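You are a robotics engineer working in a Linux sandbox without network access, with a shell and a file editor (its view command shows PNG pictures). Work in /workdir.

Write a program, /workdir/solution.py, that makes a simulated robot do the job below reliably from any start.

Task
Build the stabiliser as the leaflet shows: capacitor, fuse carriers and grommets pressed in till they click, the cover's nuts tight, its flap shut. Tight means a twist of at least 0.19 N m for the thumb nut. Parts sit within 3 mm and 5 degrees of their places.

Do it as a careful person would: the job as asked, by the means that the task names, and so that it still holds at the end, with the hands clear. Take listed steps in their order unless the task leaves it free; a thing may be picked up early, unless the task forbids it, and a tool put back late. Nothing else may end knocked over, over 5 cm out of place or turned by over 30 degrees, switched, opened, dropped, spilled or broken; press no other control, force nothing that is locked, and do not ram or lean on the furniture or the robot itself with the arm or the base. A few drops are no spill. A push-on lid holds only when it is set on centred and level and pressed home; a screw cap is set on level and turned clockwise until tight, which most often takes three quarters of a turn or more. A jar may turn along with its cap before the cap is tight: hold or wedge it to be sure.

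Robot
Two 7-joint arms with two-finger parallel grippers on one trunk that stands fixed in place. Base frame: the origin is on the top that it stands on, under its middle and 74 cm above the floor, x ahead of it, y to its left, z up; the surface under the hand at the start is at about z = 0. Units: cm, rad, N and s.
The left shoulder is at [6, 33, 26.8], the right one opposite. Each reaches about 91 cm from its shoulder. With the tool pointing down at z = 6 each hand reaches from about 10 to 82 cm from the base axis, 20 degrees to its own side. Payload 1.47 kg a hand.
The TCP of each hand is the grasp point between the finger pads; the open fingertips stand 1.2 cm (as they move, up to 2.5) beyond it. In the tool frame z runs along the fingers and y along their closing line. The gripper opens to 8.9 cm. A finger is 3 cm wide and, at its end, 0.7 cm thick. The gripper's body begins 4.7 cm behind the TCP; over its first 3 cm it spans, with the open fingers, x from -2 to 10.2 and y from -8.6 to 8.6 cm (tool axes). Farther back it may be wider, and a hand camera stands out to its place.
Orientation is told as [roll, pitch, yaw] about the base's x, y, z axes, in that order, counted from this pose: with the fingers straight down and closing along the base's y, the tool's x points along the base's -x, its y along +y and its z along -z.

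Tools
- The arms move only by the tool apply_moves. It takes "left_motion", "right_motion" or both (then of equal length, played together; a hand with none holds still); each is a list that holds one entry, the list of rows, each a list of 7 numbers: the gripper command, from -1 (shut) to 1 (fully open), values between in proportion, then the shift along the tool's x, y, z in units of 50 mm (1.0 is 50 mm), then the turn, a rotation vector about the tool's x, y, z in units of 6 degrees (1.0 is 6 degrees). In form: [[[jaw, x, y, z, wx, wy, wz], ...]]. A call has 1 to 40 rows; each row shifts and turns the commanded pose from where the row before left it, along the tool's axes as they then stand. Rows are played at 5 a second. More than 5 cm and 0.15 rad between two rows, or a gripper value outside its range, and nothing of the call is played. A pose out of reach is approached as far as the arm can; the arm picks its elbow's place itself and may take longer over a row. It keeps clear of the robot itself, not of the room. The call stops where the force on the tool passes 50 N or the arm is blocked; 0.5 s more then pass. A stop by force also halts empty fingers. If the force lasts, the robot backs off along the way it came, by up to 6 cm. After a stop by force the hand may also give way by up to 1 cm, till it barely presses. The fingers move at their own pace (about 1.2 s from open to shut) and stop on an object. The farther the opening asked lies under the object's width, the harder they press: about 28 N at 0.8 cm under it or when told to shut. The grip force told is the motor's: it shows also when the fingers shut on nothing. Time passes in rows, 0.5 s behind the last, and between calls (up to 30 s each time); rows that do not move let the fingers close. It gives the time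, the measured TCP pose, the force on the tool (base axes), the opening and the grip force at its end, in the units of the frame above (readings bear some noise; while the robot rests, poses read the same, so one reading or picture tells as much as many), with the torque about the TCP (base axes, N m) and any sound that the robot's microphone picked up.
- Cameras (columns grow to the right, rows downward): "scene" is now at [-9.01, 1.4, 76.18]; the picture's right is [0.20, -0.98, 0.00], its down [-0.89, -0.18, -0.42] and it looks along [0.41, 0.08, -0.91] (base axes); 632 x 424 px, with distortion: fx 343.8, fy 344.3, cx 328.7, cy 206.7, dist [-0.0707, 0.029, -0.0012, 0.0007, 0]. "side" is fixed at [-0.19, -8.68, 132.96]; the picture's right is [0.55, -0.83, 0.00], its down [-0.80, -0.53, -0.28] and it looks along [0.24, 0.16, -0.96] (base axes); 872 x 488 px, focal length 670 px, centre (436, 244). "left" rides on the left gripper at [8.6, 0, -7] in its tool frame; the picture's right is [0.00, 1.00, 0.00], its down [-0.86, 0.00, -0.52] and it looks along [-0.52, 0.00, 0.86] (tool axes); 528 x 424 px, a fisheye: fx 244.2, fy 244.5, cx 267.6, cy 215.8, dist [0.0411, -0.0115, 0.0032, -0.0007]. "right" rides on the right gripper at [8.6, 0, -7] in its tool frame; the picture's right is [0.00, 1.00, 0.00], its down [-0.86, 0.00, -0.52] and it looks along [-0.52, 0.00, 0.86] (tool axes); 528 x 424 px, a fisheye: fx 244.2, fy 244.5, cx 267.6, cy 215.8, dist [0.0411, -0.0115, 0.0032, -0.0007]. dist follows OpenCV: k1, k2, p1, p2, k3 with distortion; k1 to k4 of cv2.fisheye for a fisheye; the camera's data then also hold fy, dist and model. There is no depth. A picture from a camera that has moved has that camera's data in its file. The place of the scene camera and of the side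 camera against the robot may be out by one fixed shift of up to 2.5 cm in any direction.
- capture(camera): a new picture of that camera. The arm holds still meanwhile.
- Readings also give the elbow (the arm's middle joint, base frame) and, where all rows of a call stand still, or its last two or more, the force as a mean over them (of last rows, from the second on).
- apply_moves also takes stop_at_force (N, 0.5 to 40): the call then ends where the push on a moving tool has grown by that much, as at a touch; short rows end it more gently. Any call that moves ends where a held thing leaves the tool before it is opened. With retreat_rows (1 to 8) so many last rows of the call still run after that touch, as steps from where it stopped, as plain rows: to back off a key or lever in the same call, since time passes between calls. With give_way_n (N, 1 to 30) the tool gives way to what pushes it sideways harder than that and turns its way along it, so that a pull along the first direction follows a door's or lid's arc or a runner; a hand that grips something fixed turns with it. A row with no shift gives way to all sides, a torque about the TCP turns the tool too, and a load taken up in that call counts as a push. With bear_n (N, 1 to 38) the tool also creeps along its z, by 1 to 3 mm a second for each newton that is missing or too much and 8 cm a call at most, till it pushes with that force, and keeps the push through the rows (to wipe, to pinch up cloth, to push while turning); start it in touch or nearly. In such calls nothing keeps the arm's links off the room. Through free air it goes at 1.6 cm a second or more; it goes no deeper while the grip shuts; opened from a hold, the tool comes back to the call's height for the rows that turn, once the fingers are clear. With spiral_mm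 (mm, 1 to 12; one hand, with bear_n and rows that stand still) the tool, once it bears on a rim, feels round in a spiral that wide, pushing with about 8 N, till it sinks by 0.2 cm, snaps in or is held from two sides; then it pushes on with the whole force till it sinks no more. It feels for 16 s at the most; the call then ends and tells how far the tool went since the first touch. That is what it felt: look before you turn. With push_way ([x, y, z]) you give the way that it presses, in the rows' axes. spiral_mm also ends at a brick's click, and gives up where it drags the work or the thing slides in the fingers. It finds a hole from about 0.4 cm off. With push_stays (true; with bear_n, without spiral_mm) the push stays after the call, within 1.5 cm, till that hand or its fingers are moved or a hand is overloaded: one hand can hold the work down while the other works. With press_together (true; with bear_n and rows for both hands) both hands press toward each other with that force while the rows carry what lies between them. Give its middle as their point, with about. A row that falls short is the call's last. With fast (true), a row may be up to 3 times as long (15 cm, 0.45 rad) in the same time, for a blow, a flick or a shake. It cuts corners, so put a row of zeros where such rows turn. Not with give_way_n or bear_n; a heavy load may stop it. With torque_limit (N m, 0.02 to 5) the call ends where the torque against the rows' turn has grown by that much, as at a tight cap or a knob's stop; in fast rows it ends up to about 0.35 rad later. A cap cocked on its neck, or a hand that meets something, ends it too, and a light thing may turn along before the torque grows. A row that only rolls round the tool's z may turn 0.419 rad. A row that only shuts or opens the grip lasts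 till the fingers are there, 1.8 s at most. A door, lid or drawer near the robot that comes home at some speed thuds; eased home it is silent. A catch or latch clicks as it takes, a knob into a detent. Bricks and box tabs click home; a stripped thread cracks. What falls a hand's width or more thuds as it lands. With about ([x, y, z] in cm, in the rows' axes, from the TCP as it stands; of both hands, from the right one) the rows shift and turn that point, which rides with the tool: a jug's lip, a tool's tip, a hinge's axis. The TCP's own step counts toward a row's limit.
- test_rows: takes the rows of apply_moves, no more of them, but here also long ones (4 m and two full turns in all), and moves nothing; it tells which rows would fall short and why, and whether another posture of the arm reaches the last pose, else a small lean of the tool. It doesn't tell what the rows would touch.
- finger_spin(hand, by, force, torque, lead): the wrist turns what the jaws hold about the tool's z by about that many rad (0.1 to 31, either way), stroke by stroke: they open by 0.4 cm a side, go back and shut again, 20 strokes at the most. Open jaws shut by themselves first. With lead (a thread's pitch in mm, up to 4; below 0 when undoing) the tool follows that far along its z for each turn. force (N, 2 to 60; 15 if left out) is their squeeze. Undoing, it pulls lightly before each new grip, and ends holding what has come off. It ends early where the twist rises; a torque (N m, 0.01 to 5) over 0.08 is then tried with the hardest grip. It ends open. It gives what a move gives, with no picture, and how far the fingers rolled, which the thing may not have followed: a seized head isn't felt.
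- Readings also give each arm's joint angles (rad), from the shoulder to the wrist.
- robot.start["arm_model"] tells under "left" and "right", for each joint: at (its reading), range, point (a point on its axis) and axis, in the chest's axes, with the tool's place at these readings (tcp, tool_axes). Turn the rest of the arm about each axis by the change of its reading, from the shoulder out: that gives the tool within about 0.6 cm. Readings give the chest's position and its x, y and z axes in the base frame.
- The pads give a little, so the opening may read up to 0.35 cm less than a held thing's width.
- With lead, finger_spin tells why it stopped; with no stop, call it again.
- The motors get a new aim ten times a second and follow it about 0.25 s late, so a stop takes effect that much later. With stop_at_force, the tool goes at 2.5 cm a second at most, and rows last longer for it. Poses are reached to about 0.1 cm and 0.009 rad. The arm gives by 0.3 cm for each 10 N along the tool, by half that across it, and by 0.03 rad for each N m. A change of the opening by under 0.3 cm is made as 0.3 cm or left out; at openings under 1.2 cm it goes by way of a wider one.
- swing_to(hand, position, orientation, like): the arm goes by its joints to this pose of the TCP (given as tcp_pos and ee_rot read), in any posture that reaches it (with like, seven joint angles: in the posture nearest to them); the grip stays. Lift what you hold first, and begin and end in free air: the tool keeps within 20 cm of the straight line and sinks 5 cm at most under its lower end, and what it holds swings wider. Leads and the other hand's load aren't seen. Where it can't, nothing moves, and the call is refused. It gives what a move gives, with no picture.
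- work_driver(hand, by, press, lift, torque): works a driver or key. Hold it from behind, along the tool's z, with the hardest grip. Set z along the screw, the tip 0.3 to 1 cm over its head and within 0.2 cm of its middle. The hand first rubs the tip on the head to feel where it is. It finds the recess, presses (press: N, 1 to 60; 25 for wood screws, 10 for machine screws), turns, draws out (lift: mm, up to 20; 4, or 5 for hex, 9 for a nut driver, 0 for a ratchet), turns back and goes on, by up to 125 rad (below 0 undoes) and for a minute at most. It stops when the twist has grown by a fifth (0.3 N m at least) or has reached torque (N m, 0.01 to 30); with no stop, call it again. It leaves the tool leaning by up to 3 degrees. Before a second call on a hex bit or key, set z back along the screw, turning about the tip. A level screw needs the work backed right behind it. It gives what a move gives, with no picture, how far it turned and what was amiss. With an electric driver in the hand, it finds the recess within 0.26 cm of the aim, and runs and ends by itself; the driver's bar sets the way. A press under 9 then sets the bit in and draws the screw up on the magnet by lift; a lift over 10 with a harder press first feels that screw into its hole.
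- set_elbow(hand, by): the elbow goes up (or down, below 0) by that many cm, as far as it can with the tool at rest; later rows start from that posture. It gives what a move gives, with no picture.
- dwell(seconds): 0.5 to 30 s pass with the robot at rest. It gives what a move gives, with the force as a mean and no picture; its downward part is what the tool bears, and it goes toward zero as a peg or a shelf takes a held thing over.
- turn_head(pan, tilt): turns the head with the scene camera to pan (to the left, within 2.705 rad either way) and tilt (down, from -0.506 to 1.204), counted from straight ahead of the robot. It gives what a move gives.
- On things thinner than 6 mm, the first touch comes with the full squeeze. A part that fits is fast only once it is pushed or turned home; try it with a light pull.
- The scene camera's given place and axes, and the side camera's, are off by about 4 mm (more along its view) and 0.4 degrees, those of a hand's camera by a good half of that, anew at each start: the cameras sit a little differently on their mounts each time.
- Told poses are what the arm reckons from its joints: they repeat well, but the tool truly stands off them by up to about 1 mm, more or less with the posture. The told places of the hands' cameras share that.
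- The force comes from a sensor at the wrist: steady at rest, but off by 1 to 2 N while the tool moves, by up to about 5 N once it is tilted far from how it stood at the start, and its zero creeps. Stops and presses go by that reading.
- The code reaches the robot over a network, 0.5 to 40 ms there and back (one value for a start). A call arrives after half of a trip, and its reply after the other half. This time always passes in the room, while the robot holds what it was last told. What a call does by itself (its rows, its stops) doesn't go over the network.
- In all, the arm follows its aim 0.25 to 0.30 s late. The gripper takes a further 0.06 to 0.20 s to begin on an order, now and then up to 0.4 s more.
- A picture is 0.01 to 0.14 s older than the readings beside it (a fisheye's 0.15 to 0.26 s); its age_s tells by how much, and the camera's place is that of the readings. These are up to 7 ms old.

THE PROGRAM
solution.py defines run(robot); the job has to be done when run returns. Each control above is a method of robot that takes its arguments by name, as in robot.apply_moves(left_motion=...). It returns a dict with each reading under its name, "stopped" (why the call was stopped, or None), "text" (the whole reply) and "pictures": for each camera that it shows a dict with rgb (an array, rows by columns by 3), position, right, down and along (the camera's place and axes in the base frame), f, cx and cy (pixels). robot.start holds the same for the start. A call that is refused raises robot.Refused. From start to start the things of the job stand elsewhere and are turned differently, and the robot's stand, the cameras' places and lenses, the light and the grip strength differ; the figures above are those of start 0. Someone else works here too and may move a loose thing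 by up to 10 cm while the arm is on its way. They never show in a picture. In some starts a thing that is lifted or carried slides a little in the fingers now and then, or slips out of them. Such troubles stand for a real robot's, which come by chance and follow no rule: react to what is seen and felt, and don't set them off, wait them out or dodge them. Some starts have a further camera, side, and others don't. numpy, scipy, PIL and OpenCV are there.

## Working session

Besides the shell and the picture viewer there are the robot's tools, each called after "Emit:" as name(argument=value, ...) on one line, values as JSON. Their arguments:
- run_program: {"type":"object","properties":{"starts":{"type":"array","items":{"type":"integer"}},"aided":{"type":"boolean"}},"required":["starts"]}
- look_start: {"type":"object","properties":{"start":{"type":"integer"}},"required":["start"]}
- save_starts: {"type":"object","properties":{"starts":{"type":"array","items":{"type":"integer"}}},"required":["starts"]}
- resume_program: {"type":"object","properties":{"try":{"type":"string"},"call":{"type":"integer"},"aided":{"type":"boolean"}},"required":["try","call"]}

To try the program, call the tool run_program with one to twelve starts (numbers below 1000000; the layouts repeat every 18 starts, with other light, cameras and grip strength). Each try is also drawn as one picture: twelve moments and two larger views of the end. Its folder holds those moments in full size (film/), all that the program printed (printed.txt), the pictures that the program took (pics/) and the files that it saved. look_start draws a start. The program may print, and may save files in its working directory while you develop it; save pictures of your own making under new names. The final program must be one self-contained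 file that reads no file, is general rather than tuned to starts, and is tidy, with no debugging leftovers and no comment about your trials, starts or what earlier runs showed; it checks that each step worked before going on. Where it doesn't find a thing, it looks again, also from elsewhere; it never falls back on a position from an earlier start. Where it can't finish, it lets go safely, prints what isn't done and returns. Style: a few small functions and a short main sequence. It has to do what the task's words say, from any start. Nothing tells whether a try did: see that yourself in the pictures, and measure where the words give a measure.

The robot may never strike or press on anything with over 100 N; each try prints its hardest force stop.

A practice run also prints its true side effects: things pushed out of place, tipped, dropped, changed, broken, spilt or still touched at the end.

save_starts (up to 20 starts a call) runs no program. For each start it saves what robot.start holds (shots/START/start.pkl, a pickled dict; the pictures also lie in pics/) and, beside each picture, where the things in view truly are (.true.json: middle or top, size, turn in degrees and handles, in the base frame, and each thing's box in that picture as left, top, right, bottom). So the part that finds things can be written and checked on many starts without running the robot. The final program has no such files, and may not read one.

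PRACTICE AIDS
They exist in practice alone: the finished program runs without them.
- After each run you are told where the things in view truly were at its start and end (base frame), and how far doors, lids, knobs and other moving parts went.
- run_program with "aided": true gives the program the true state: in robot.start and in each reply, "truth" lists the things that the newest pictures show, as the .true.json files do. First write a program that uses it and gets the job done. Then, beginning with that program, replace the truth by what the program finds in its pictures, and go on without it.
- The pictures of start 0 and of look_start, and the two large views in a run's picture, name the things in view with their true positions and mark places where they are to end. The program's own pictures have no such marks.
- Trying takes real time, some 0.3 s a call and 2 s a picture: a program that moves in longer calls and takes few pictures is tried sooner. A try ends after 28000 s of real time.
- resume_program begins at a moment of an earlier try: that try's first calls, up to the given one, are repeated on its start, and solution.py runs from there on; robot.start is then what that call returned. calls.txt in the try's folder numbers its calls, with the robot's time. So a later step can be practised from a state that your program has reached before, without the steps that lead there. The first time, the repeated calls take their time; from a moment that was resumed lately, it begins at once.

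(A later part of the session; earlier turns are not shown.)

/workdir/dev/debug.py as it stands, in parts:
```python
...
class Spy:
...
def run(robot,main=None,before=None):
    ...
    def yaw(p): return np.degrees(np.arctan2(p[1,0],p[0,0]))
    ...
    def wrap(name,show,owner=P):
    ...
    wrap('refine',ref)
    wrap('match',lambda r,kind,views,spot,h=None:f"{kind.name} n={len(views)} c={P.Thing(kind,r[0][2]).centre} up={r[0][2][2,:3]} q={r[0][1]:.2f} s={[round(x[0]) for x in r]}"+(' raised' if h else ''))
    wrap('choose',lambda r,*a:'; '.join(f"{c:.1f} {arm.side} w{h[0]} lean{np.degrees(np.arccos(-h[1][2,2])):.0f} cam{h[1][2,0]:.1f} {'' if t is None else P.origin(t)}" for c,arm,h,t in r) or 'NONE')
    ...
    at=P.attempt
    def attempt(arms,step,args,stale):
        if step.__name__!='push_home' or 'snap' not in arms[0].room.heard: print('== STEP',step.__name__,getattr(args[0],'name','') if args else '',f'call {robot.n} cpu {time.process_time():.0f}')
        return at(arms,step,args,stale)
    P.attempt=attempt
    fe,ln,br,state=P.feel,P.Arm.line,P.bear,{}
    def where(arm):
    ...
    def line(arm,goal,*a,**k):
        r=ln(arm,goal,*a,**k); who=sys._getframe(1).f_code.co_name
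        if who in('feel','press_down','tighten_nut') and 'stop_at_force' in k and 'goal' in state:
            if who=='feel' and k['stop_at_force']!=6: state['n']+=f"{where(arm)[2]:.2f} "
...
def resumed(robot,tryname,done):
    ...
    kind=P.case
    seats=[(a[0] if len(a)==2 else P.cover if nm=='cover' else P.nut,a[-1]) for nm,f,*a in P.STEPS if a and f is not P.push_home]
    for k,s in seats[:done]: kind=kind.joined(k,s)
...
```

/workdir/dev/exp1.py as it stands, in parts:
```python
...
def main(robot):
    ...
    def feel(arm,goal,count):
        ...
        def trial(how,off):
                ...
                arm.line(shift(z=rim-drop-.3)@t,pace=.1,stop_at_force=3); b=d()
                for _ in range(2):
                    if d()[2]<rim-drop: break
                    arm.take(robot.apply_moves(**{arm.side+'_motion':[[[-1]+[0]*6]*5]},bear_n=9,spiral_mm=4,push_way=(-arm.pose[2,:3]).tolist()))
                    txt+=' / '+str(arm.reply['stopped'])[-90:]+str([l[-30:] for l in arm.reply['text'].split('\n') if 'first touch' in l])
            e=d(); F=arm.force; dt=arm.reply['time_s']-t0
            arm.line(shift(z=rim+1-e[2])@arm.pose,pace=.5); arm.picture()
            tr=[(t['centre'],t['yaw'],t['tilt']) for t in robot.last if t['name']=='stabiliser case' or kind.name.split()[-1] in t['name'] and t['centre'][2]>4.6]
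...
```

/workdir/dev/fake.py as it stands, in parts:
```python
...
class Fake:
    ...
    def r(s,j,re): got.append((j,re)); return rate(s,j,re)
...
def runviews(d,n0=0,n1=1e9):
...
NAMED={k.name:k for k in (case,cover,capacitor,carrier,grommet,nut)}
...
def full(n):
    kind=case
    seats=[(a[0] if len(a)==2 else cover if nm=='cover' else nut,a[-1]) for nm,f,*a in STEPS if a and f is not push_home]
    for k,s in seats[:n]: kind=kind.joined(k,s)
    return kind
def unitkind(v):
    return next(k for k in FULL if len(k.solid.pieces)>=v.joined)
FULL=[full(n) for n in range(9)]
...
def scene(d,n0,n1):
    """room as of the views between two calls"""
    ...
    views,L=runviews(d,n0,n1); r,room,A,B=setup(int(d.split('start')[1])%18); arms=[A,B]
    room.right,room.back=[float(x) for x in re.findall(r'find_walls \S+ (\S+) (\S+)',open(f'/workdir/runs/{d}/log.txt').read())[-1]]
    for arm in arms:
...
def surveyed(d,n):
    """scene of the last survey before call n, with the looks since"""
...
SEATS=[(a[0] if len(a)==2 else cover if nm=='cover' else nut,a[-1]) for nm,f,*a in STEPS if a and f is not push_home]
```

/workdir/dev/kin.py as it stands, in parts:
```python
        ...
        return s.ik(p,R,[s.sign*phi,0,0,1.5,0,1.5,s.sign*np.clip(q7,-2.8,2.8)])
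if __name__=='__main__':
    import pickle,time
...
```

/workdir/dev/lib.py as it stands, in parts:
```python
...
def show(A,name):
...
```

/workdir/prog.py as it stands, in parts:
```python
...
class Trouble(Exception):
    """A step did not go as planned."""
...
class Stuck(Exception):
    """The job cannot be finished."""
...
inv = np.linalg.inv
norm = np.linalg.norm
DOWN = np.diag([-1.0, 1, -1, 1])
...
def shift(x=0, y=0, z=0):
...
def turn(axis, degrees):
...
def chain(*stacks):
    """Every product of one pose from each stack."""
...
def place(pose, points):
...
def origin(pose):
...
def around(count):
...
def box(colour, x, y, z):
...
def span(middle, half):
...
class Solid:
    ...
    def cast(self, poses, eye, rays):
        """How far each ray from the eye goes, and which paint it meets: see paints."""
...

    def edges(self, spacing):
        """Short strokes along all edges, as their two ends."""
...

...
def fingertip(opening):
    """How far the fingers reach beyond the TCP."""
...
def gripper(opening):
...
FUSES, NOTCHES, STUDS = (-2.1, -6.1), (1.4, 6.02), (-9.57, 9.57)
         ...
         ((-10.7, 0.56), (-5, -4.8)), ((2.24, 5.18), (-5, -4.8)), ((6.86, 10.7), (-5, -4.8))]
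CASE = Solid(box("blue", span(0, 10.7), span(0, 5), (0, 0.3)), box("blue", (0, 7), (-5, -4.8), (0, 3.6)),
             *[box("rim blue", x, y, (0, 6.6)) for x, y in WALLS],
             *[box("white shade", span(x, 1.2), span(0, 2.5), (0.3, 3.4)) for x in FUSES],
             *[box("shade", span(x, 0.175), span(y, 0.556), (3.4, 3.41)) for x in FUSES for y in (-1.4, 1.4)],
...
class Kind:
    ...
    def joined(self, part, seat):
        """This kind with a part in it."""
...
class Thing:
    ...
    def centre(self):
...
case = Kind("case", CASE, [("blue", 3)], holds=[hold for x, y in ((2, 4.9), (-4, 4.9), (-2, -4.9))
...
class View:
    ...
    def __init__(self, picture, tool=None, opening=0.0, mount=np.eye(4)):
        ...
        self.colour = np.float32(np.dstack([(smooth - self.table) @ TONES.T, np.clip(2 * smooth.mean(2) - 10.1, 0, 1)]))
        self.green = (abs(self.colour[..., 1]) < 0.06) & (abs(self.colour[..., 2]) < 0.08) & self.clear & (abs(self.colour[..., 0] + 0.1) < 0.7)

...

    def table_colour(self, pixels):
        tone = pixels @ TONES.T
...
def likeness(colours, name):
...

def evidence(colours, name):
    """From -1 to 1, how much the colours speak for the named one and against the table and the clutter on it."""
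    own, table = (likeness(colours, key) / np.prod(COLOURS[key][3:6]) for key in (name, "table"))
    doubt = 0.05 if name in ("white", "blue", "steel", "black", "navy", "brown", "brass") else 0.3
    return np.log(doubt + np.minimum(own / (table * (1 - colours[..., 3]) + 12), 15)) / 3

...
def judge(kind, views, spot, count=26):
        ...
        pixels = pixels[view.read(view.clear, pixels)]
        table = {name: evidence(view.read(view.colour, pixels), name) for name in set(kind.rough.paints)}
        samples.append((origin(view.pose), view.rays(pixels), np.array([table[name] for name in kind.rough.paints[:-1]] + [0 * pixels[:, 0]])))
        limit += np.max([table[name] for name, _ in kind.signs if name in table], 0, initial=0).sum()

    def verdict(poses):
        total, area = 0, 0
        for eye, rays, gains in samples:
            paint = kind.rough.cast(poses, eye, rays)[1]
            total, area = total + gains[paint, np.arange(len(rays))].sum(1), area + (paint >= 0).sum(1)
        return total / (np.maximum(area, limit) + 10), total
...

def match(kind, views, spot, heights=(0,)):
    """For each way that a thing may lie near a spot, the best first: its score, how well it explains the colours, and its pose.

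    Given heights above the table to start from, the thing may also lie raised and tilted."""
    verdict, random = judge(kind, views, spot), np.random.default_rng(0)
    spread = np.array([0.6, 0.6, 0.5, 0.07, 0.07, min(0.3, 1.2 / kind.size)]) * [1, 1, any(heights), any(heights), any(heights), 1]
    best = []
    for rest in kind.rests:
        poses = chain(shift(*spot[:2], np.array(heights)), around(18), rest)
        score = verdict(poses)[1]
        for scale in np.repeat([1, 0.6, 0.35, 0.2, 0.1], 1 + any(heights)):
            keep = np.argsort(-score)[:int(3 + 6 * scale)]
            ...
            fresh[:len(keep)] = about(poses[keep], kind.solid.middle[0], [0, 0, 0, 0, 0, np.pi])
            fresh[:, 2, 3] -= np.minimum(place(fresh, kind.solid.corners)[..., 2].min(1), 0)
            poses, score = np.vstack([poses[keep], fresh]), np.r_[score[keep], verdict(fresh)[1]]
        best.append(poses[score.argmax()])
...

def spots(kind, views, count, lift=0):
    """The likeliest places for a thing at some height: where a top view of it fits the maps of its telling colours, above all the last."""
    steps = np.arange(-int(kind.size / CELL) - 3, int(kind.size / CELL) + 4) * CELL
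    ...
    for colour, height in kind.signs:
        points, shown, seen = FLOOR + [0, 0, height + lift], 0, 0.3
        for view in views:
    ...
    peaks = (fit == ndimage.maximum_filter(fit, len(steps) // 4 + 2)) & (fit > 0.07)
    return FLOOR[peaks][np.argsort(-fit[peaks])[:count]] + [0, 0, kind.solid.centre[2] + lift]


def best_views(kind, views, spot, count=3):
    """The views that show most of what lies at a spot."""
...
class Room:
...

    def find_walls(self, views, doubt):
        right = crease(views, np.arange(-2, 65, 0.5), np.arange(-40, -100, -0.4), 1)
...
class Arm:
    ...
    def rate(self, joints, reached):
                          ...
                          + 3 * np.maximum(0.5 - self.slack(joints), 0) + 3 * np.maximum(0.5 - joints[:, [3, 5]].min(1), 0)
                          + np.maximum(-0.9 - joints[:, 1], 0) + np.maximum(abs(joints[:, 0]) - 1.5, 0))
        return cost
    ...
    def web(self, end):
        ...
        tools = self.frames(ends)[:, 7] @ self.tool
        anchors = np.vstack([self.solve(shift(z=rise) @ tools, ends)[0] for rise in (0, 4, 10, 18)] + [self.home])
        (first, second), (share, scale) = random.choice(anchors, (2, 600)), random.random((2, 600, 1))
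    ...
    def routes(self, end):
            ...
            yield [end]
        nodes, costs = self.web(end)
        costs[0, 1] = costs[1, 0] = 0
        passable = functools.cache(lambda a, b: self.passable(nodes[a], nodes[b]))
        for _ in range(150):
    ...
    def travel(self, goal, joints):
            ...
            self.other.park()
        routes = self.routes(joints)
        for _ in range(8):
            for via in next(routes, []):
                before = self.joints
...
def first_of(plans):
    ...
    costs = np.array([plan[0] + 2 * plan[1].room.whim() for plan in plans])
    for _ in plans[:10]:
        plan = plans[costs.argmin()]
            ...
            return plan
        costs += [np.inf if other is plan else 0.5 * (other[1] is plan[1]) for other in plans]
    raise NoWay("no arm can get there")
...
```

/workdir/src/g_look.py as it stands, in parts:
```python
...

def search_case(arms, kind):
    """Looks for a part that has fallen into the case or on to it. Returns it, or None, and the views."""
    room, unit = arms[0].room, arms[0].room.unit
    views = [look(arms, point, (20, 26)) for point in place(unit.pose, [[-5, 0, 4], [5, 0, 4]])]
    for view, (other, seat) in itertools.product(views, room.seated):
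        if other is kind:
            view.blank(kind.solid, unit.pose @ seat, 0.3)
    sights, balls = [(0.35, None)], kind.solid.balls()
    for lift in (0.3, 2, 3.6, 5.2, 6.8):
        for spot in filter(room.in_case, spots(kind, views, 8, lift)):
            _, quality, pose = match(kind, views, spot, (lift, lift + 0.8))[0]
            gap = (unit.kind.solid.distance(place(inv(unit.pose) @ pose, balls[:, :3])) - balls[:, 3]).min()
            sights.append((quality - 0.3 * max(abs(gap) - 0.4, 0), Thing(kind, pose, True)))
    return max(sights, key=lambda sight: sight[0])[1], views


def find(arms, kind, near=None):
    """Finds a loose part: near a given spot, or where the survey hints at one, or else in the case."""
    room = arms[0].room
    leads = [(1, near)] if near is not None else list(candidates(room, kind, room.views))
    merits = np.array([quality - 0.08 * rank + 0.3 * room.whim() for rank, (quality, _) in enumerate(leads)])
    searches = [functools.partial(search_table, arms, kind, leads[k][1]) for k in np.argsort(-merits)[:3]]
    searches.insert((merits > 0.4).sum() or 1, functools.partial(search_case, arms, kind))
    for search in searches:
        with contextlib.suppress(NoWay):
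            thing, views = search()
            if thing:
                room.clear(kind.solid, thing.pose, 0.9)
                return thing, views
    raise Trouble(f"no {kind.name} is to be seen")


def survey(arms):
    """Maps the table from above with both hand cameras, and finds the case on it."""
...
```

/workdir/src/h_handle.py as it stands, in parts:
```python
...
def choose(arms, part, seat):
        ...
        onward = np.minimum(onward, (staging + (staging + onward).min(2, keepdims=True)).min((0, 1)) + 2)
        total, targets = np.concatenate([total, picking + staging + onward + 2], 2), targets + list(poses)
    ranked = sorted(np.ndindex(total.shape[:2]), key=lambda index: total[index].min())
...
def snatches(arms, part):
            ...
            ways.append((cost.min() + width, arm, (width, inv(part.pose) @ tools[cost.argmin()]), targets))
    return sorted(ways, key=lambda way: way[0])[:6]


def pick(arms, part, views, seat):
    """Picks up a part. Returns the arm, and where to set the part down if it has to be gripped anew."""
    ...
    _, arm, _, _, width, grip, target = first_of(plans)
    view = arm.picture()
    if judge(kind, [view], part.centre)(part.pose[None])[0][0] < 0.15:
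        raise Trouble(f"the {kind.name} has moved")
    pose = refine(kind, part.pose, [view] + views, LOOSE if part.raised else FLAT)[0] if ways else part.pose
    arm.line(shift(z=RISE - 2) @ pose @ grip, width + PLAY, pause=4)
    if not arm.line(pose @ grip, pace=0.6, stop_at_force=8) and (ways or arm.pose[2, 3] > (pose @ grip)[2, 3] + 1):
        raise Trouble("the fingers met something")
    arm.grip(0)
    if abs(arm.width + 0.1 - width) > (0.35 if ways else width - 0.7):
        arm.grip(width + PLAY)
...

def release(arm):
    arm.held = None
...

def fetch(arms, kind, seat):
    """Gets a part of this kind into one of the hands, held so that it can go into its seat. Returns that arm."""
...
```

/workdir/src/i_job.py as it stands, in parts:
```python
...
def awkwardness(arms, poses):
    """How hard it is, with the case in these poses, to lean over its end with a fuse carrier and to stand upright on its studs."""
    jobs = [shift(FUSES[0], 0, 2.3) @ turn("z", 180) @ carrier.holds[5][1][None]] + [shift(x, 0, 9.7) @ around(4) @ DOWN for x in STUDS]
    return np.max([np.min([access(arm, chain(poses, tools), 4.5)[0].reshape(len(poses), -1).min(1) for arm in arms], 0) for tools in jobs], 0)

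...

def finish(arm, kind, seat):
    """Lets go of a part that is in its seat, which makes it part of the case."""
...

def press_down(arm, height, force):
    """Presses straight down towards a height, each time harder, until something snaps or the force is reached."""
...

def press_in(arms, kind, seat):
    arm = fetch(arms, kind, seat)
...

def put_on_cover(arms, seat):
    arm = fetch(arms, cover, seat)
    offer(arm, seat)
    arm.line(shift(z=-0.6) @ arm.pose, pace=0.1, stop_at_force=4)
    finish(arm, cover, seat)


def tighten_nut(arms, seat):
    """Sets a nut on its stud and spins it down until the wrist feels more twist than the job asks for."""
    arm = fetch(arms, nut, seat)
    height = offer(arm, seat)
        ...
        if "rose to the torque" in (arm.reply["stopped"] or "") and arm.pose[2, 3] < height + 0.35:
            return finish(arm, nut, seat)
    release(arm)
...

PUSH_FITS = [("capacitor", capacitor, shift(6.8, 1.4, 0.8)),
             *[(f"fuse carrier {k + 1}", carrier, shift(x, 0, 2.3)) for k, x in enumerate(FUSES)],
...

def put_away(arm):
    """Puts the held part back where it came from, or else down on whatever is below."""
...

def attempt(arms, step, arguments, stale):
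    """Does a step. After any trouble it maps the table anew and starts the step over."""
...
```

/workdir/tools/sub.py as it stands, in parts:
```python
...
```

View /workdir/v/m.png

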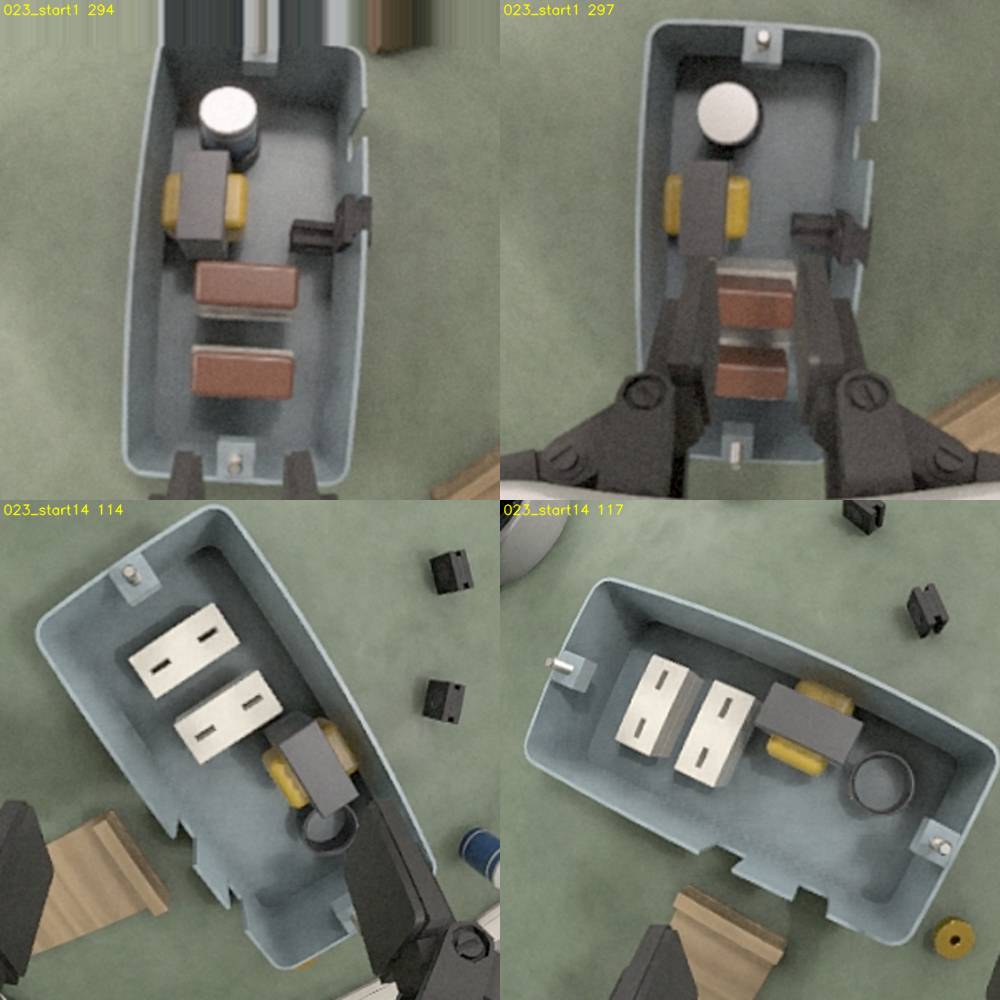

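```bash
cd /workdir; cp -r src /tmp/src_023; PYTHONPATH=tools python - <<'E'
from sub import sub
sub('b','box("blue", span(0, 10.7), span(0, 5), (0, 0.3))','box("blue", span(0, 10.7), span(0, 5), (0, 0.8))')
sub('a','''    def edges(self, spacing):''','''    def support(self, centres, radii):
        """How far each set of balls has to rise to rest on the shape."""
        aside = norm(np.maximum(abs(centres[..., None, :2] - self.middle[:, :2]) - self.half[:, :2], 0), axis=-1) + 0.2
        tops = np.where(aside < radii[:, None], (self.middle + self.half)[:, 2] + np.sqrt(abs(radii[:, None] ** 2 - aside ** 2)), 0)
        return (np.maximum(tops.max(-1), radii) - centres[..., 2]).max(-1)

    def edges(self, spacing):''')
sub('c','''        self.green =''','''        self.usual, self.depth = density(self.colour, "table") * (1 - self.colour[..., 3]), np.full(self.clear.shape, 1e4, np.float32)
        self.green =''')
sub('c','''    def table_colour(self''','''    def expect(self, thing):
        """Takes a known thing, in place of the table, as the background against which others show."""
        rays, towards = self.rays(np.indices(self.size).T), thing.centre - origin(self.pose)
        near = norm(np.cross(rays, towards), axis=-1) < thing.kind.size
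        (self.depth[near],), (paint,) = thing.kind.solid.cast(thing.pose[None], origin(self.pose), rays[near])
        names = np.full(near.shape, "", object)
        names[near] = np.where(paint < 0, "", thing.kind.solid.paints[paint])
        for name in set(names[near]) - {""}:
            alike = ("any", "black", "soot") if name == "any" else (name,)
            self.usual[names == name] = np.max([density(self.colour[names == name], key) for key in alike], 0)

    def table_colour(self''')
sub('c','''def evidence(colours, name):
    """From -1 to 1, how much the colours speak for the named one and against the table and the clutter on it."""
    own, table = (likeness(colours, key) / np.prod(COLOURS[key][3:6]) for key in (name, "table"))
''','''def density(colours, name):
    return likeness(colours, name) / np.float32(np.prod(COLOURS[name][3:6]))


def evidence(colours, usual, name):
    """From -1 to 1, how much the colours speak for the named one and against the usual background and the clutter on it."""
''')
sub('c','np.minimum(own / (table * (1 - colours[..., 3]) + 12), 15)','np.minimum(density(colours, name) / (usual + 12), 15)')
sub('d','''        table = {name: evidence(view.read(view.colour, pixels), name) for name in set(kind.rough.paints)}
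        samples.append((origin(view.pose), view.rays(pixels), np.array([table[name] for name in kind.rough.paints[:-1]] + [0 * pixels[:, 0]])))
''','''        colours, usual, behind = (view.read(image, pixels) for image in (view.colour, view.usual, view.depth))
        table = {name: evidence(colours, usual, name) for name in set(kind.rough.paints)}
        gains = np.array([table[name] for name in kind.rough.paints[:-1]] + [0 * usual])
        samples.append((origin(view.pose), view.rays(pixels), behind, gains))
''')
sub('d','''        for eye, rays, gains in samples:
            paint = kind.rough.cast(poses, eye, rays)[1]
''','''        for eye, rays, behind, gains in samples:
            depth, paint = kind.rough.cast(poses, eye, rays)
            paint[depth > behind + 0.4] = -1
''')
sub('d','''def match(kind, views, spot, heights=(0,)):''','''def settle(kind, poses, ground):
    """The poses, lifted out of the table, or else set down on a thing."""
    if ground is None:
        return shift(z=-np.minimum(place(poses, kind.solid.corners)[..., 2].min(1), 0)) @ poses
    balls = kind.rough.balls(0.4)
    return shift(z=ground.kind.solid.support(place(inv(ground.pose) @ poses, balls[:, :3]), balls[:, 3])) @ poses


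def match(kind, views, spot, heights=(0,), ground=None):''')
sub('d','''    Given heights above the table to start from, the thing may also lie raised and tilted."""''','''    Given heights above the table to start from, or something that it has fallen on, the thing may also lie raised and tilted."""''')
sub('d','''    spread = np.array([0.6, 0.6, 0.5, 0.07, 0.07, min(0.3, 1.2 / kind.size)]) * [1, 1, any(heights), any(heights), any(heights), 1]
''','''    tilt = 0.3 if ground else 0.07 * any(heights)
    spread = np.array([0.6, 0.6, 0.5 * any(heights), tilt, tilt, min(0.3, 1.2 / kind.size)])
''')
sub('d','''        poses = chain(shift(*spot[:2], np.array(heights)), around(18), rest)
''','''        poses = settle(kind, chain(shift(*spot[:2], np.array(heights)), around(18), rest), ground)
''')
sub('d','1 + any(heights)):','2 if tilt else 1):')
sub('d','''            fresh[:, 2, 3] -= np.minimum(place(fresh, kind.solid.corners)[..., 2].min(1), 0)
''','''            fresh = settle(kind, fresh, ground)
''')
sub('d','def spots(kind, views, count, lift=0):','def spots(kind, views, count):')
sub('d','for a thing at some height: where','for a thing: where')
sub('d','height + lift]','height]')
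sub('d','kind.solid.centre[2] + lift]','kind.solid.centre[2]]')
sub('d','''def best_views(''','''def strays(kind, view, count=3):
    """The places on the view's background thing that show most of a part's colours."""
    gains = np.max([evidence(view.colour, view.usual, name) for name, _ in kind.signs], 0) * view.clear * (view.depth < 1e3)
    blobs = ndimage.gaussian_filter(gains.clip(0), 8)
    peaks = np.argwhere((blobs == ndimage.maximum_filter(blobs, 31)) & (blobs > 0.1) & (view.depth < 1e3))
    peaks = peaks[np.argsort(-blobs[tuple(peaks.T)])[:count]]
    return origin(view.pose) + view.rays(peaks[:, ::-1]) * (ndimage.minimum_filter(view.depth, 9)[tuple(peaks.T)][:, None] - 1.5)


def best_views(''')
E
cat > /tmp/incase.py <<'E'
from fake import *
import time,os
def cases(runs):
    for d in runs:
        txt=open(f'/workdir/runs/{d}/log.txt').read().split('\n'); last=0; kind=None; seen=[]
        for l in txt:
            m=re.match(r'#(\d+)',l)
            if m: last=int(m[1])
            m=re.match(r'== STEP \w+ (.*) call',l)
            if m: kind=NAMED.get(m[1]) or (nut if 'nut' in l else cover)
            if 'INCASE' in l:
                views=runviews(d,last-9,last)[0][-2:]; unit=Thing(unitkind(views[-1]),views[-1].unit); n=[len(k.solid.pieces) for k in FULL].index(len(unit.kind.solid.pieces))
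                ts=[t for t in views[-1].truth if kind.name.split()[-1] in t['name']]
                loc=[(place(inv(unit.pose),[t['centre']])[0],t) for t in ts]
                loc=[(c,t) for c,t in loc if abs(c[0])<11 and abs(c[1])<5.3 and not any(k is kind and norm(Thing(k,s).centre-c)<.5 for k,s in SEATS[:n])]
                yield d,last,kind,views,unit,SEATS[:n],(loc[0] if loc else None)
def search(kind,views,unit,seated):
    for v in views:
        v.expect(unit)
        for o,s in seated:
            if o is kind: v.blank(kind.solid,unit.pose@s,.3)
    return sorted([match(kind,views,spot,ground=unit)[0] for v in views for spot in strays(kind,v)],key=lambda m:-m[0]*m[1])
if __name__=='__main__':
    ims=[]
    for d,n,kind,views,unit,seated,tr in cases(sorted(f.split('/')[-1] for f in glob.glob('/workdir/runs/023_*'))):
        t=time.time(); M=search(kind,views,unit,seated)
        print(d[9:],n,kind.name[-7:],'T',tr and (tr[0].round(1).tolist(),tr[1]['tilt']),'|',' '.join(f"{s:.0f}/{q:.2f} {Thing(kind,inv(unit.pose)@p).centre.round(1).tolist()} t{np.degrees(np.arccos(p[2,2])):.0f}" for s,q,p in M[:2]),f'{time.time()-t:.0f}s',flush=True)
E
tools/py /tmp/incase.py | sed 's/, /,/g'
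```

```text
1 297 grommet T ([1.2,-3.4,2.0],90) | 105/0.61 [1.2,-3.2,2.0] t5 103/0.59 [1.2,-3.1,2.0] t4 2s
1 335 grommet T ([1.2,-3.4,2.0],90) | 87/0.51 [1.2,-3.2,2.0] t5 84/0.50 [1.2,-3.1,2.0] t6 2s
1 382 grommet T ([1.2,-3.4,2.0],90) | 61/0.46 [1.1,-3.2,2.0] t5 63/0.38 [-4.0,0.3,3.9] t38 2s
1 477 grommet T ([1.2,-3.4,2.0],90) | 82/0.49 [1.2,-3.2,2.0] t5 61/0.35 [-3.9,-0.2,4.0] t44 2s
1 526 grommet T ([1.3,-3.4,2.0],90) | 83/0.47 [1.2,-3.2,2.0] t5 82/0.48 [1.3,-3.2,2.0] t5 2s
1 572 grommet T ([1.2,-3.4,2.0],90) | 68/0.35 [1.1,-3.2,2.1] t29 51/0.31 [-4.0,-0.0,4.4] t142 2s
1 617 grommet T ([1.3,-3.4,2.0],90) | 80/0.48 [1.2,-3.2,2.0] t4 80/0.48 [1.2,-3.2,2.0] t4 2s
11 171 pacitor T ([6.5,-1.9,3.1],180) | 87/0.39 [6.3,-1.9,3.4] t3 87/0.38 [6.6,-1.9,3.5] t7 2s
11 227 pacitor T ([6.6,-1.9,3.1],180) | 88/0.37 [6.3,-1.9,3.4] t2 87/0.36 [6.6,-1.9,3.4] t3 2s
12 126 pacitor T ([6.8,1.4,3.2],0) | 41/0.18 [6.0,1.3,4.9] t4 42/0.18 [6.5,1.2,4.9] t0 2s
12 182 pacitor T ([6.8,1.3,3.2],0) | 36/0.15 [6.4,1.2,4.9] t1 34/0.15 [6.3,1.3,4.9] t1 2s
14 117 pacitor T None | -21/-0.39 [7.0,1.7,5.0] t167 -12/-0.05 [-2.0,-0.9,6.3] t26 2s
14 542 grommet T ([-0.6,-3.4,2.0],90) | 114/0.43 [-0.6,-2.9,3.2] t30 90/0.39 [-0.1,-2.5,3.3] t33 2s
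14 591 grommet T ([-0.6,-3.4,2.0],90) | 106/0.59 [-0.8,-3.3,2.1] t9 60/0.43 [-0.8,-3.3,2.2] t15 2s
14 642 grommet T ([-0.6,-3.4,2.0],90) | 95/0.63 [-0.8,-3.4,2.0] t2 97/0.61 [-0.6,-3.3,2.0] t2 2s
14 694 grommet T ([-0.6,-3.4,2.0],90) | 117/0.53 [-0.6,-3.2,2.1] t16 84/0.41 [-0.2,-0.2,3.6] t65 2s
14 745 grommet T ([-0.6,-3.4,2.0],90) | 83/0.54 [-0.8,-3.4,2.0] t6 71/0.57 [-0.7,-3.4,2.0] t5 2s
14 790 grommet T ([-0.6,-3.4,2.0],90) | 119/0.62 [-0.8,-3.4,2.0] t2 114/0.62 [-0.7,-3.4,2.0] t4 2s
14 836 grommet T ([-0.6,-3.4,2.0],90) | 113/0.59 [-0.7,-3.3,2.0] t6 112/0.58 [-0.8,-3.4,2.1] t7 2s
14 889 grommet T ([-0.6,-3.5,2.0],90) | 106/0.45 [-0.6,-3.4,2.1] t23 91/0.42 [-4.1,-0.4,4.6] t116 2s
17 347 carrier T None | -53/-0.59 [10.0,0.1,8.8] t24 4/0.11 [-1.0,0.1,7.1] t62 1s
17 409 carrier T None | -64/-0.27 [5.7,1.1,7.6] t63 -25/-0.25 [-3.0,0.5,6.6] t67 2s
17 551 carrier T None | -21/-0.24 [6.8,0.1,7.6] t93 1s
17 610 carrier T None | 6/0.18 [-1.9,-1.8,7.7] t149 -0/-0.01 [-1.7,-0.4,8.2] t113 1s
8 162 pacitor T None | 18/0.07 [-3.5,-0.0,6.1] t24 18/0.07 [-3.6,-0.1,5.8] t29 2s
8 661 carrier T ([5.0,-2.9,2.6],180) | 216/0.75 [-2.0,-1.6,4.4] t89 213/0.73 [-2.0,-1.6,4.4] t87 2s
8 829 carrier T ([5.1,-2.9,2.6],180) | 94/0.62 [4.9,-2.7,2.7] t172 91/0.59 [5.0,-2.8,2.5] t176 1s
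8 1535 carrier T ([-7.6,0.8,5.7],92) | 227/0.66 [-8.1,1.7,5.5] t76 201/0.64 [-8.0,1.8,5.5] t83 1s
```

```bash
cd /workdir; PYTHONPATH=tools python - <<'E'
from sub import sub
sub('b','''             *[box("white shade", span(x, 1.2)''','''             box("shade", FUSES, span(0, 2.5), (0.3, 0.85)), *[box("white shade", span(x, 1.2)''')
sub('c','''("any", "black", "soot") if name == "any" else (name,)''','''(name, "black", "soot") if name in ("any", "shade") else (name,)''')
s=open('src/g_look.py').read()
a=s.index('def search_case'); b=s.index('def survey')
s=s[:a]+'''def search_case(arms, kind):
    """Looks for a part that has fallen into the case or on to it. Returns it, or None, and the views."""
    room, unit = arms[0].room, arms[0].room.unit
    views = [look(arms, point, (20, 26)) for point in place(unit.pose, [[-5, 0, 4], [5, 0, 4]])]
    for view in views:
        view.expect(unit)
        for seat in (seat for other, seat in room.seated if other is kind):
            view.blank(kind.solid, unit.pose @ seat, 0.3)
    fits = [match(kind, views, spot, ground=unit)[0] for view in views for spot in strays(kind, view) for _ in range(2)]
    _, quality, pose = max(fits, key=lambda fit: fit[0] * max(fit[1], 0), default=(0, 0, None))
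    return (Thing(kind, pose, True) if quality > 0.3 else None), views


def find(arms, kind, near=None):
    """Finds a loose part: near a given spot, or where the survey hints at one, or in the case.

    After a setback the case is searched first, as a part that fell into it may be in the way of its twin."""
    room = arms[0].room
    leads = [(1, near)] if near is not None else list(candidates(room, kind, room.views))
    merits = np.array([quality - 0.08 * rank + 0.3 * room.whim() for rank, (quality, _) in enumerate(leads)])
    searches = [functools.partial(search_table, arms, kind, leads[k][1]) for k in np.argsort(-merits)[:3]]
    searches.insert(0 if room.setbacks % 2 and near is None else (merits > 0.4).sum() or 1, functools.partial(search_case, arms, kind))
    for search in searches:
        with contextlib.suppress(NoWay):
            thing, views = search()
            if thing:
                room.clear(kind.solid, thing.pose, 0.9)
                return thing, views
    raise Trouble(f"no {kind.name} is to be seen")


'''+s[b:]
s=s.replace(' for spot in strays(kind, view) for _ in range(2)]',' for spot in strays(kind, view)]')
open('src/g_look.py','w').write(s)
E
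tools/py /tmp/incase.py | sed 's/, /,/g' | grep grommet | cut -c1-120
```

```text
1 297 grommet T ([1.2,-3.4,2.0],90) | 105/0.61 [1.2,-3.2,2.0] t5 103/0.59 [1.2,-3.1,2.0] t4 2s
1 335 grommet T ([1.2,-3.4,2.0],90) | 87/0.51 [1.2,-3.2,2.0] t5 84/0.50 [1.2,-3.1,2.0] t6 2s
1 382 grommet T ([1.2,-3.4,2.0],90) | 61/0.46 [1.1,-3.2,2.0] t5 39/0.14 [6.9,1.0,6.7] t57 2s
1 477 grommet T ([1.2,-3.4,2.0],90) | 82/0.49 [1.2,-3.2,2.0] t5 81/0.47 [1.2,-3.2,2.0] t2 2s
1 526 grommet T ([1.3,-3.4,2.0],90) | 83/0.47 [1.2,-3.2,2.0] t5 82/0.48 [1.3,-3.2,2.0] t5 1s
1 572 grommet T ([1.2,-3.4,2.0],90) | 68/0.41 [1.1,-3.0,2.1] t81 68/0.35 [1.1,-3.2,2.1] t29 2s
1 617 grommet T ([1.3,-3.4,2.0],90) | 80/0.48 [1.2,-3.2,2.0] t4 80/0.48 [1.2,-3.2,2.0] t4 2s
14 542 grommet T ([-0.6,-3.4,2.0],90) | 106/0.54 [-0.7,-3.1,2.0] t8 104/0.39 [-0.5,-2.9,3.2] t33 2s
14 591 grommet T ([-0.6,-3.4,2.0],90) | 105/0.57 [-0.8,-3.3,2.0] t6 61/0.54 [-0.8,-3.4,2.0] t6 2s
14 642 grommet T ([-0.6,-3.4,2.0],90) | 95/0.63 [-0.8,-3.4,2.0] t2 99/0.60 [-0.7,-3.3,2.0] t3 1s
14 694 grommet T ([-0.6,-3.4,2.0],90) | 117/0.54 [-0.8,-3.2,2.1] t16 114/0.55 [-0.7,-3.2,2.1] t15 2s
14 745 grommet T ([-0.6,-3.4,2.0],90) | 82/0.54 [-0.9,-3.3,2.1] t10 84/0.52 [-1.0,-3.3,2.1] t13 1s
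14 790 grommet T ([-0.6,-3.4,2.0],90) | 119/0.62 [-0.8,-3.4,2.0] t2 115/0.61 [-0.7,-3.4,2.0] t3 2s
14 836 grommet T ([-0.6,-3.4,2.0],90) | 112/0.58 [-0.8,-3.4,2.1] t7 112/0.56 [-0.8,-3.2,2.1] t13 2s
14 889 grommet T ([-0.6,-3.5,2.0],90) | 114/0.48 [-0.7,-3.4,2.1] t30 106/0.45 [-0.6,-3.4,2.1] t23 2s
```

```bash
cd /workdir; PYTHONPATH=tools python - <<'E'
from sub import sub
sub('h','''    leans, low = np.array([0, -20, 20, -33, 33, -45, 45]), 0.35 - depth
    slant = np.sin(np.radians(leans))
    tips = chain(shift(np.array([[0], [-0.8], [0.8]]), 0, [low, max(low, -0.3)]), shift(-0.8 * slant, 0, 1.5 * abs(slant)) @ turn("y", leans))
''','''    leans = np.array([0, -20, 20, -33, 33, -45, 45])
    slant = np.sin(np.radians(leans))
    tips = chain(shift(z=np.linspace(0.35 - depth, depth - 0.7, 3)), shift([0, -0.8, 0.8, -1.5, 1.5]),
                 shift(-0.8 * slant, 0, 1.5 * abs(slant)) @ turn("y", leans))
''')
E
cat > /tmp/a.py <<'E'
from fake import *
import time
room,arms,vs=surveyed('023_start7',60); U=room.unit; rnd=np.random.default_rng(1)
def coverage(kind,n,N=30):
    U.kind=FULL[n]; out=[]; t0=time.time()
    for i in range(N):
        P=chain(shift(rnd.uniform(-9,9)+rnd.normal(size=(30))*.8,rnd.uniform(-4,4)+rnd.normal(size=30)*.8),turn('z',rnd.uniform(0,360)+np.array([0,20,-20])),kind.rests[rnd.integers(len(kind.rests))])
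        P=settle(kind,U.pose@P,U); c=place(inv(U.pose)@P,[kind.solid.centre])[:,0]; ok=(abs(c[:,:2])<[10,4.4]).all(1); k=np.argmin(c[:,2]+9*~ok); part=Thing(kind,P[k])
        balls = kind.solid.balls(); points = place(part.pose, balls[:, :3]) - part.centre; depth = (balls[:, 3] - points[:, 2]).max()
        leans = np.array([0, -20, 20, -33, 33, -45, 45]); slant = np.sin(np.radians(leans))
        tips = chain(shift(z=np.linspace(0.35 - depth, depth - 0.7, 3)), shift([0, -0.8, 0.8, -1.5, 1.5]), shift(-0.8 * slant, 0, 1.5 * abs(slant)) @ turn("y", leans))
        best=-9
        for h in around(24):
            w= 2 * (abs(points @ h[:3, 1]) + balls[:, 3]).max(); T=chain(shift(*part.centre) @ h, tips, DOWN @ shift(z=-fingertip(w))); b=gripper(w+PLAY).balls()
            best=max(best,room.gap(place(T,b[:,:3]),b[:,3]).max())
        out.append((c[k].round(1).tolist(),round(best,1)))
    print(kind.name,sum(b>0 for c,b in out),'/',N,[(c,float(b)) for c,b in out if b<=0],f'{time.time()-t0:.0f}s',flush=True)
coverage(grommet,4,20); coverage(carrier,2,20); coverage(capacitor,0,20)
t=time.time(); U.kind=FULL[4]; print([(round(w[0],1),w[2][0]) for w in snatches(arms,Thing(grommet,U.pose@shift(1.23,-3.37,.8)@turn('z',90)))],time.time()-t)
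t=time.time(); print([(round(w[0],1),w[2][0]) for w in snatches(arms,Thing(grommet,shift(20,20,0)@turn('z',90)))],time.time()-t)
E
tools/py /tmp/a.py | sed 's/, /,/g; s/np.float64//g'
```

```text
grommet 8 / 20 [([-0.1,-0.0,1.9],-0.6),([-3.7,-3.7,1.6],-0.4),([-3.9,3.7,1.9],-0.3),([0.5,-1.5,1.9],-0.5),([-5.0,-3.8,1.9],-0.2),([5.4,3.8,1.9],-0.4),([-8.1,-3.5,1.6],-0.4),([-9.3,-2.4,1.9],-0.1),([8.2,-2.1,1.6],-0.4),([0.6,-1.0,1.6],-0.5),([-8.4,2.9,1.9],-0.4),([0.9,-2.4,1.6],-0.4)] 21s
fuse carrier 17 / 20 [([0.4,-1.1,2.5],-0.2),([1.9,-2.5,1.7],-0.2),([1.2,-2.0,2.5],-0.1)] 17s
capacitor 20 / 20 [] 14s
[((4.1),(1.3503506448350364)),((4.1),(1.3503506448350364)),((4.2),(1.350350644835037)),((4.2),(1.350350644835037)),((4.4),(1.8183725471808798)),((4.4),(1.8183725471808807))] 2.5115902423858643
[((2.3),(1.2599999999999987)),((2.6),(1.7415919546718899)),((2.7),(1.2599999999999987)),((2.9),(1.7415919546718905)),((2.9),(1.7415919546718905)),((3.0),(1.7415919546718905))] 7.39969277381897
```

```bash
cd /workdir; PYTHONPATH=tools python - <<'E'
from sub import sub
sub('f','''np.maximum(abs(joints[:, 0]) - 1.5, 0))''','''5 * np.maximum(abs(joints[:, 0] + joints[:, 2]) - 1.6, 0))''')
sub('f','''[self.solve(shift(z=rise) @ tools, ends)[0] for rise in (0, 4, 10, 18)]''','''[self.solve(away @ tools, ends)[0] for away in shift([0, 0, 0, 0, 8, 16], 0, [0, 4, 10, 18, 3, 8])]''')
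sub('f','''        routes = self.routes(joints)
        for _ in range(8):
            for via in next(routes, []):''','''        routes = self.routes(joints)
        for _ in range(8):
            for via in next(routes, []):''')
sub('f','''        nodes, costs = self.web(end)
        costs[0, 1] = costs[1, 0] = 0
''','''        for _ in range(2):
            yield from self.detours(*self.web(end), end)

    def detours(self, nodes, costs, end):
        costs[0, 1] = costs[1, 0] = 0
''')
sub('g','''    for _ in plans[:10]:''','''    for _ in plans[:12]:''')
sub('g','''0.5 * (other[1] is plan[1]) for other in plans]''','''(other[1] is plan[1]) / (0.3 + norm(other[3] - plan[3])) for other in plans]''')
sub('h','''        total, targets = np.concatenate''','''        if np.isinf(min(total.min(), onward.min())):
            raise Trouble(f"there is no room to put in the {kind.name}")
        total, targets = np.concatenate''')
s=open('src/h_handle.py').read()
a=s.index('def pick('); b=s.index('    view = arm.picture()\n    if judge')
s=s[:a]+'''def approach(part, ways, turns):
    """Brings a hand over a part in the best of the ways to hold it. Returns the arm, the width, the grip and the way's target."""
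    plans = []
    for total, arm, (width, grip), target in ways:
        grips = turns @ grip
        cost, joints = access(arm, part.pose @ grips, width + PLAY)
        plans += [(total + cost[k] - cost.min(), arm, shift(z=RISE) @ part.pose @ grips[k], joints[k], width, grips[k], target)
                  for k in np.argsort(cost)[:3] if np.isfinite(cost[k])]
    _, arm, _, _, *hold = first_of(plans)
    return arm, *hold


def pick(arms, part, views, seat):
    """Picks up a part. Returns the arm, and where to set the part down if it has to be gripped anew."""
    room, kind = arms[0].room, part.kind
    exact = kind is cover or not (room.in_case(part.centre) or room.setbacks == 4)
    try:
        arm, width, grip, target = approach(part, choose(arms, part, seat) if exact else [], kind.turns)
    except NoWay:
        exact = False
        arm, width, grip, target = approach(part, snatches(arms, part), around(1))
'''+s[b:]
s=s.replace('''    view = arm.picture()
    if judge''','''    view = arm.picture()
    view.expect(room.unit)
    if judge''')
s=s.replace('[0] if ways else part.pose','[0] if exact else part.pose').replace('and (ways or arm.pose','and (exact or arm.pose').replace('(0.35 if ways else','(0.35 if exact else')
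s=s.replace('key=lambda way: way[0])[:6]','key=lambda way: way[0])[:10]')
open('src/h_handle.py','w').write(s)

sub('i','''to lean over its end with a fuse carrier and to stand upright on its studs."""
    jobs = [shift(FUSES[0], 0, 2.3) @ turn("z", 180) @ carrier.holds[5][1][None]] + [shift(x, 0, 9.7) @ around(4) @ DOWN for x in STUDS]
''','''to lean over its end with a fuse carrier and to stand upright on its other seats."""
    jobs = [*(shift(x, 0, 2.3) @ turn("z", 180) @ carrier.holds[5][1][None] for x in FUSES),
            *(shift(x, -4.9, 6.3) @ around(2) @ DOWN for x in NOTCHES), *(shift(x, 0, 9.7) @ around(4) @ DOWN for x in STUDS)]
''')
s=open('src/i_job.py').read()
a=s.index('def finish('); b=s.index('def press_down')
s=s[:a]+s[b:]
a=s.index('def press_in('); b=s.index('def put_on_cover')
s=s[:a]+'''def push_home(arms, top):
    """Presses on a part with the fingertips, which leave room for a wall between them."""
    unit, tools, plans = arms[0].room.unit, top @ shift(z=fingertip(0.7)) @ around(2) @ DOWN, []
    for arm in arms:
        joints, cost = arm.postures(shift(z=RISE + 2) @ unit.pose @ tools, unit.pose @ tools)
        plans += zip(cost, [arm] * 2, shift(z=RISE + 2) @ unit.pose @ tools, joints, tools)
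    _, arm, _, _, tool = first_of(plans)
    arm.grip(0.7)
    locate(unit, arm.picture())
    arm.line(shift(z=2.5) @ unit.pose @ tool, pace=0.5, stop_at_force=6)
    press_down(arm, tool[2, 3], 36)
    arm.line(shift(z=RISE + 2) @ arm.pose)


def press_in(arms, kind, seat):
    """Presses a part in until it snaps: in the grip first, and from above if the grip is too weak for it."""
    arm = fetch(arms, kind, seat)
    arm.room.heard = ""
    press_down(arm, offer(arm, seat), 27)
    release(arm)
    for _ in range(2):
        if "snap" not in arm.room.heard:
            push_home(arms, seat @ shift(z=kind.solid.corners[-1, 2]))
    if "snap" not in arm.room.heard:
        raise Trouble(f"the {kind.name} does not snap in")


'''+s[b:]
s=s.replace('def put_on_cover(arms, seat):\n    arm = fetch(arms, cover, seat)','def put_on(arms, kind, seat):\n    arm = fetch(arms, kind, seat)').replace('    finish(arm, cover, seat)','    release(arm)')
s=s.replace('def tighten_nut(arms, seat):','def screw_on(arms, kind, seat):').replace('fetch(arms, nut, seat)','fetch(arms, kind, seat)').replace('return finish(arm, nut, seat)','return release(arm)')
a=s.index('PUSH_FITS = '); b=s.index('def put_away')
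s=s[:a]+'''PARTS = {"capacitor": (press_in, capacitor, shift(6.8, 1.4, 0.8)),
         **{f"fuse carrier {k + 1}": (press_in, carrier, shift(x, 0, 2.3)) for k, x in enumerate(FUSES)},
         **{f"grommet {k + 1}": (press_in, grommet, shift(x, -4.9, 3.3)) for k, x in enumerate(NOTCHES)},
         "cover": (put_on, cover, shift(z=5.95)),
         **{f"thumb nut {k + 1}": (screw_on, nut, shift(x, 0, 6.9)) for k, x in enumerate(STUDS)}}


'''+s[b:]
a=s.index('def attempt(')
s=s[:a]+'''def get_ready(arms):
    """Maps the table, checks the cameras and, while it is still open, puts the case where all its seats can be reached."""
    room = arms[0].room
    stand_back(arms)
    survey(arms)
    for arm in arms:
        if not arm.calibrated:
            calibrate(arm)
    if room.setbacks % 2 == 0 and all(kind is not cover for kind, _ in room.seated):
        place_case(arms)


def attempt(arms, step, *arguments):
    """Does a step. After any trouble it maps the table anew and starts the step over."""
    room = arms[0].room
    for room.setbacks in range(8):
        try:
            if room.setbacks or not room.views:
                get_ready(arms)
            return step(arms, *arguments)
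        except Trouble as trouble:
            reason = str(trouble)
    raise Stuck(reason)


def run(robot):
    arms, undone = wake(robot), [*PARTS, "flap"]
    room = arms[0].room
    try:
        for name, (step, kind, seat) in PARTS.items():
            attempt(arms, step, kind, seat)
            room.join(kind, seat)
            undone.remove(name)
        attempt(arms, shut_flap)
    except Stuck as reason:
        print(f"Stopped: {reason}. Not done: {', '.join(undone)}.")
    with contextlib.suppress(Trouble):
        stand_back(arms)
        for arm in arms:
            arm.park()
'''
open('src/i_job.py','w').write(s)
sub('e','''    def find_walls(''','''    def join(self, kind, seat):
        """Counts a seated part as part of the case. The cover leaves a new view of the table behind."""
        self.unit.kind = self.unit.kind.joined(kind, seat)
        self.seated.append((kind, seat))
        if kind is cover:
            self.views = []

    def find_walls(''')
s=open('dev/debug.py').read()
s=s.replace('''    def attempt(arms,step,args,stale):
        if step.__name__!='push_home' or 'snap' not in arms[0].room.heard: print('== STEP',step.__name__,getattr(args[0],'name','') if args else '',f'call {robot.n} cpu {time.process_time():.0f}')
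        return at(arms,step,args,stale)
''','''    def attempt(arms,step,*args):
        print('== STEP',step.__name__,getattr(args[0],'name','') if args else '',f'call {robot.n} cpu {time.process_time():.0f}')
        return at(arms,step,*args)
    wrap('push_home',lambda r,*a:'PUSHHOME'); wrap('handier_places',lambda r,arms,pose:r and f'MOVECASE {P.origin(pose)[:2]} {yaw(pose):.0f} > {P.origin(r[0][1][-1])[:2]} {yaw(r[0][1][-1]):.0f} cost {r[0][0]:.1f}')
''').replace("'tighten_nut'","'screw_on'").replace("spot,h=None:","spot,h=None,ground=None:").replace("(' raised' if h else '')","(' raised' if h else ' ground' if ground else '')")
s=s.replace("seats=[(a[0] if len(a)==2 else P.cover if nm=='cover' else P.nut,a[-1]) for nm,f,*a in P.STEPS if a and f is not P.push_home]","seats=[a[1:] for a in P.PARTS.values()]; room.seated=seats[:done]")
open('dev/debug.py','w').write(s)
s=open('dev/fake.py').read()
s=s.replace("[(a[0] if len(a)==2 else cover if nm=='cover' else nut,a[-1]) for nm,f,*a in STEPS if a and f is not push_home]","[a[1:] for a in PARTS.values()]")
s=s.replace("def unitkind(v):\n    return next(k for k in FULL if len(k.solid.pieces)>=v.joined)","def unitkind(v):\n    return next(k for k in FULL if len(k.solid.pieces)>=v.joined+getattr(v,'old',0))")
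open('dev/fake.py','w').write(s)
s=open('tools/lg').read()
s=s.replace('SNATCH|INCASE','SNATCH|INCASE|PUSHHOME|MOVECASE').replace('s/.*INCASE nothing','s/.*PUSHHOME/push/; s/.*MOVECASE.*/MOVE/; s/.*INCASE nothing')
open('tools/lg','w').write(s)
E
cat > /tmp/a.py <<'E'
from fake import *
import time
for d in ['021_start0','023_start1','021_start2','021_start3','020_start9','021_start5','021_start6','023_start7','023_start8','021_start10','023_start11','023_start12','021_start13','023_start14','022_start15','023_start16','023_start17','022_start4']:
    room,arms,vs=scene(d,0,40); room.carve(*runviews(d,40,58)[0])
    U=room.unit.pose; t=time.time(); u=room.unit; room.unit=None; a=awkwardness(arms,U[None])[0]; W=handier_places(arms,U); yaw=lambda U:round(np.degrees(np.arctan2(U[1,0],U[0,0])))
    print(d[4:],origin(U)[:2].round(0),yaw(U),f'{a:.1f}',[(round(c,1),origin(w[-1])[:2].round(),yaw(w[-1])) for c,w in W[:1]],f'{time.time()-t:.0f}s',flush=True)
E
tools/py /tmp/a.py | sed 's/np.float64//; s/array//'
```

```text
Traceback (most recent call last):
  File "/tmp/a.py", line 4, in <module>
    room,arms,vs=scene(d,0,40); room.carve(*runviews(d,40,58)[0])
                 ~~~~~^^^^^^^^
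  File "/workdir/dev/fake.py", line 143, in scene
    room.redraw(vs[:10]); room.unit=Thing(unitkind(vs[-1]),vs[-1].unit); room.clear(room.unit.kind.solid,room.unit.pose,1.3)
                                                                         ~~~~~~~~~~^^^^^^^^^^^^^^^^^^^^^^^^^^^^^^^^^^^^^^^^^
  File "/workdir/prog.py", line 608, in clear
    near = norm(FLOOR - place(pose, [solid.centre]) * [1, 1, 0], axis=-1) < norm(solid.corners[0] - solid.centre) + 3
                        ~~~~~^^^^^^^^^^^^^^^^^^^^^^
  File "/workdir/prog.py", line 74, in place
    return np.asarray(points, float) @ np.swapaxes(pose[..., :3, :3], -1, -2) + pose[..., None, :3, 3]
                                                   ~~~~^^^^^^^^^^^^^
TypeError: 'NoneType' object is not subscriptable
```

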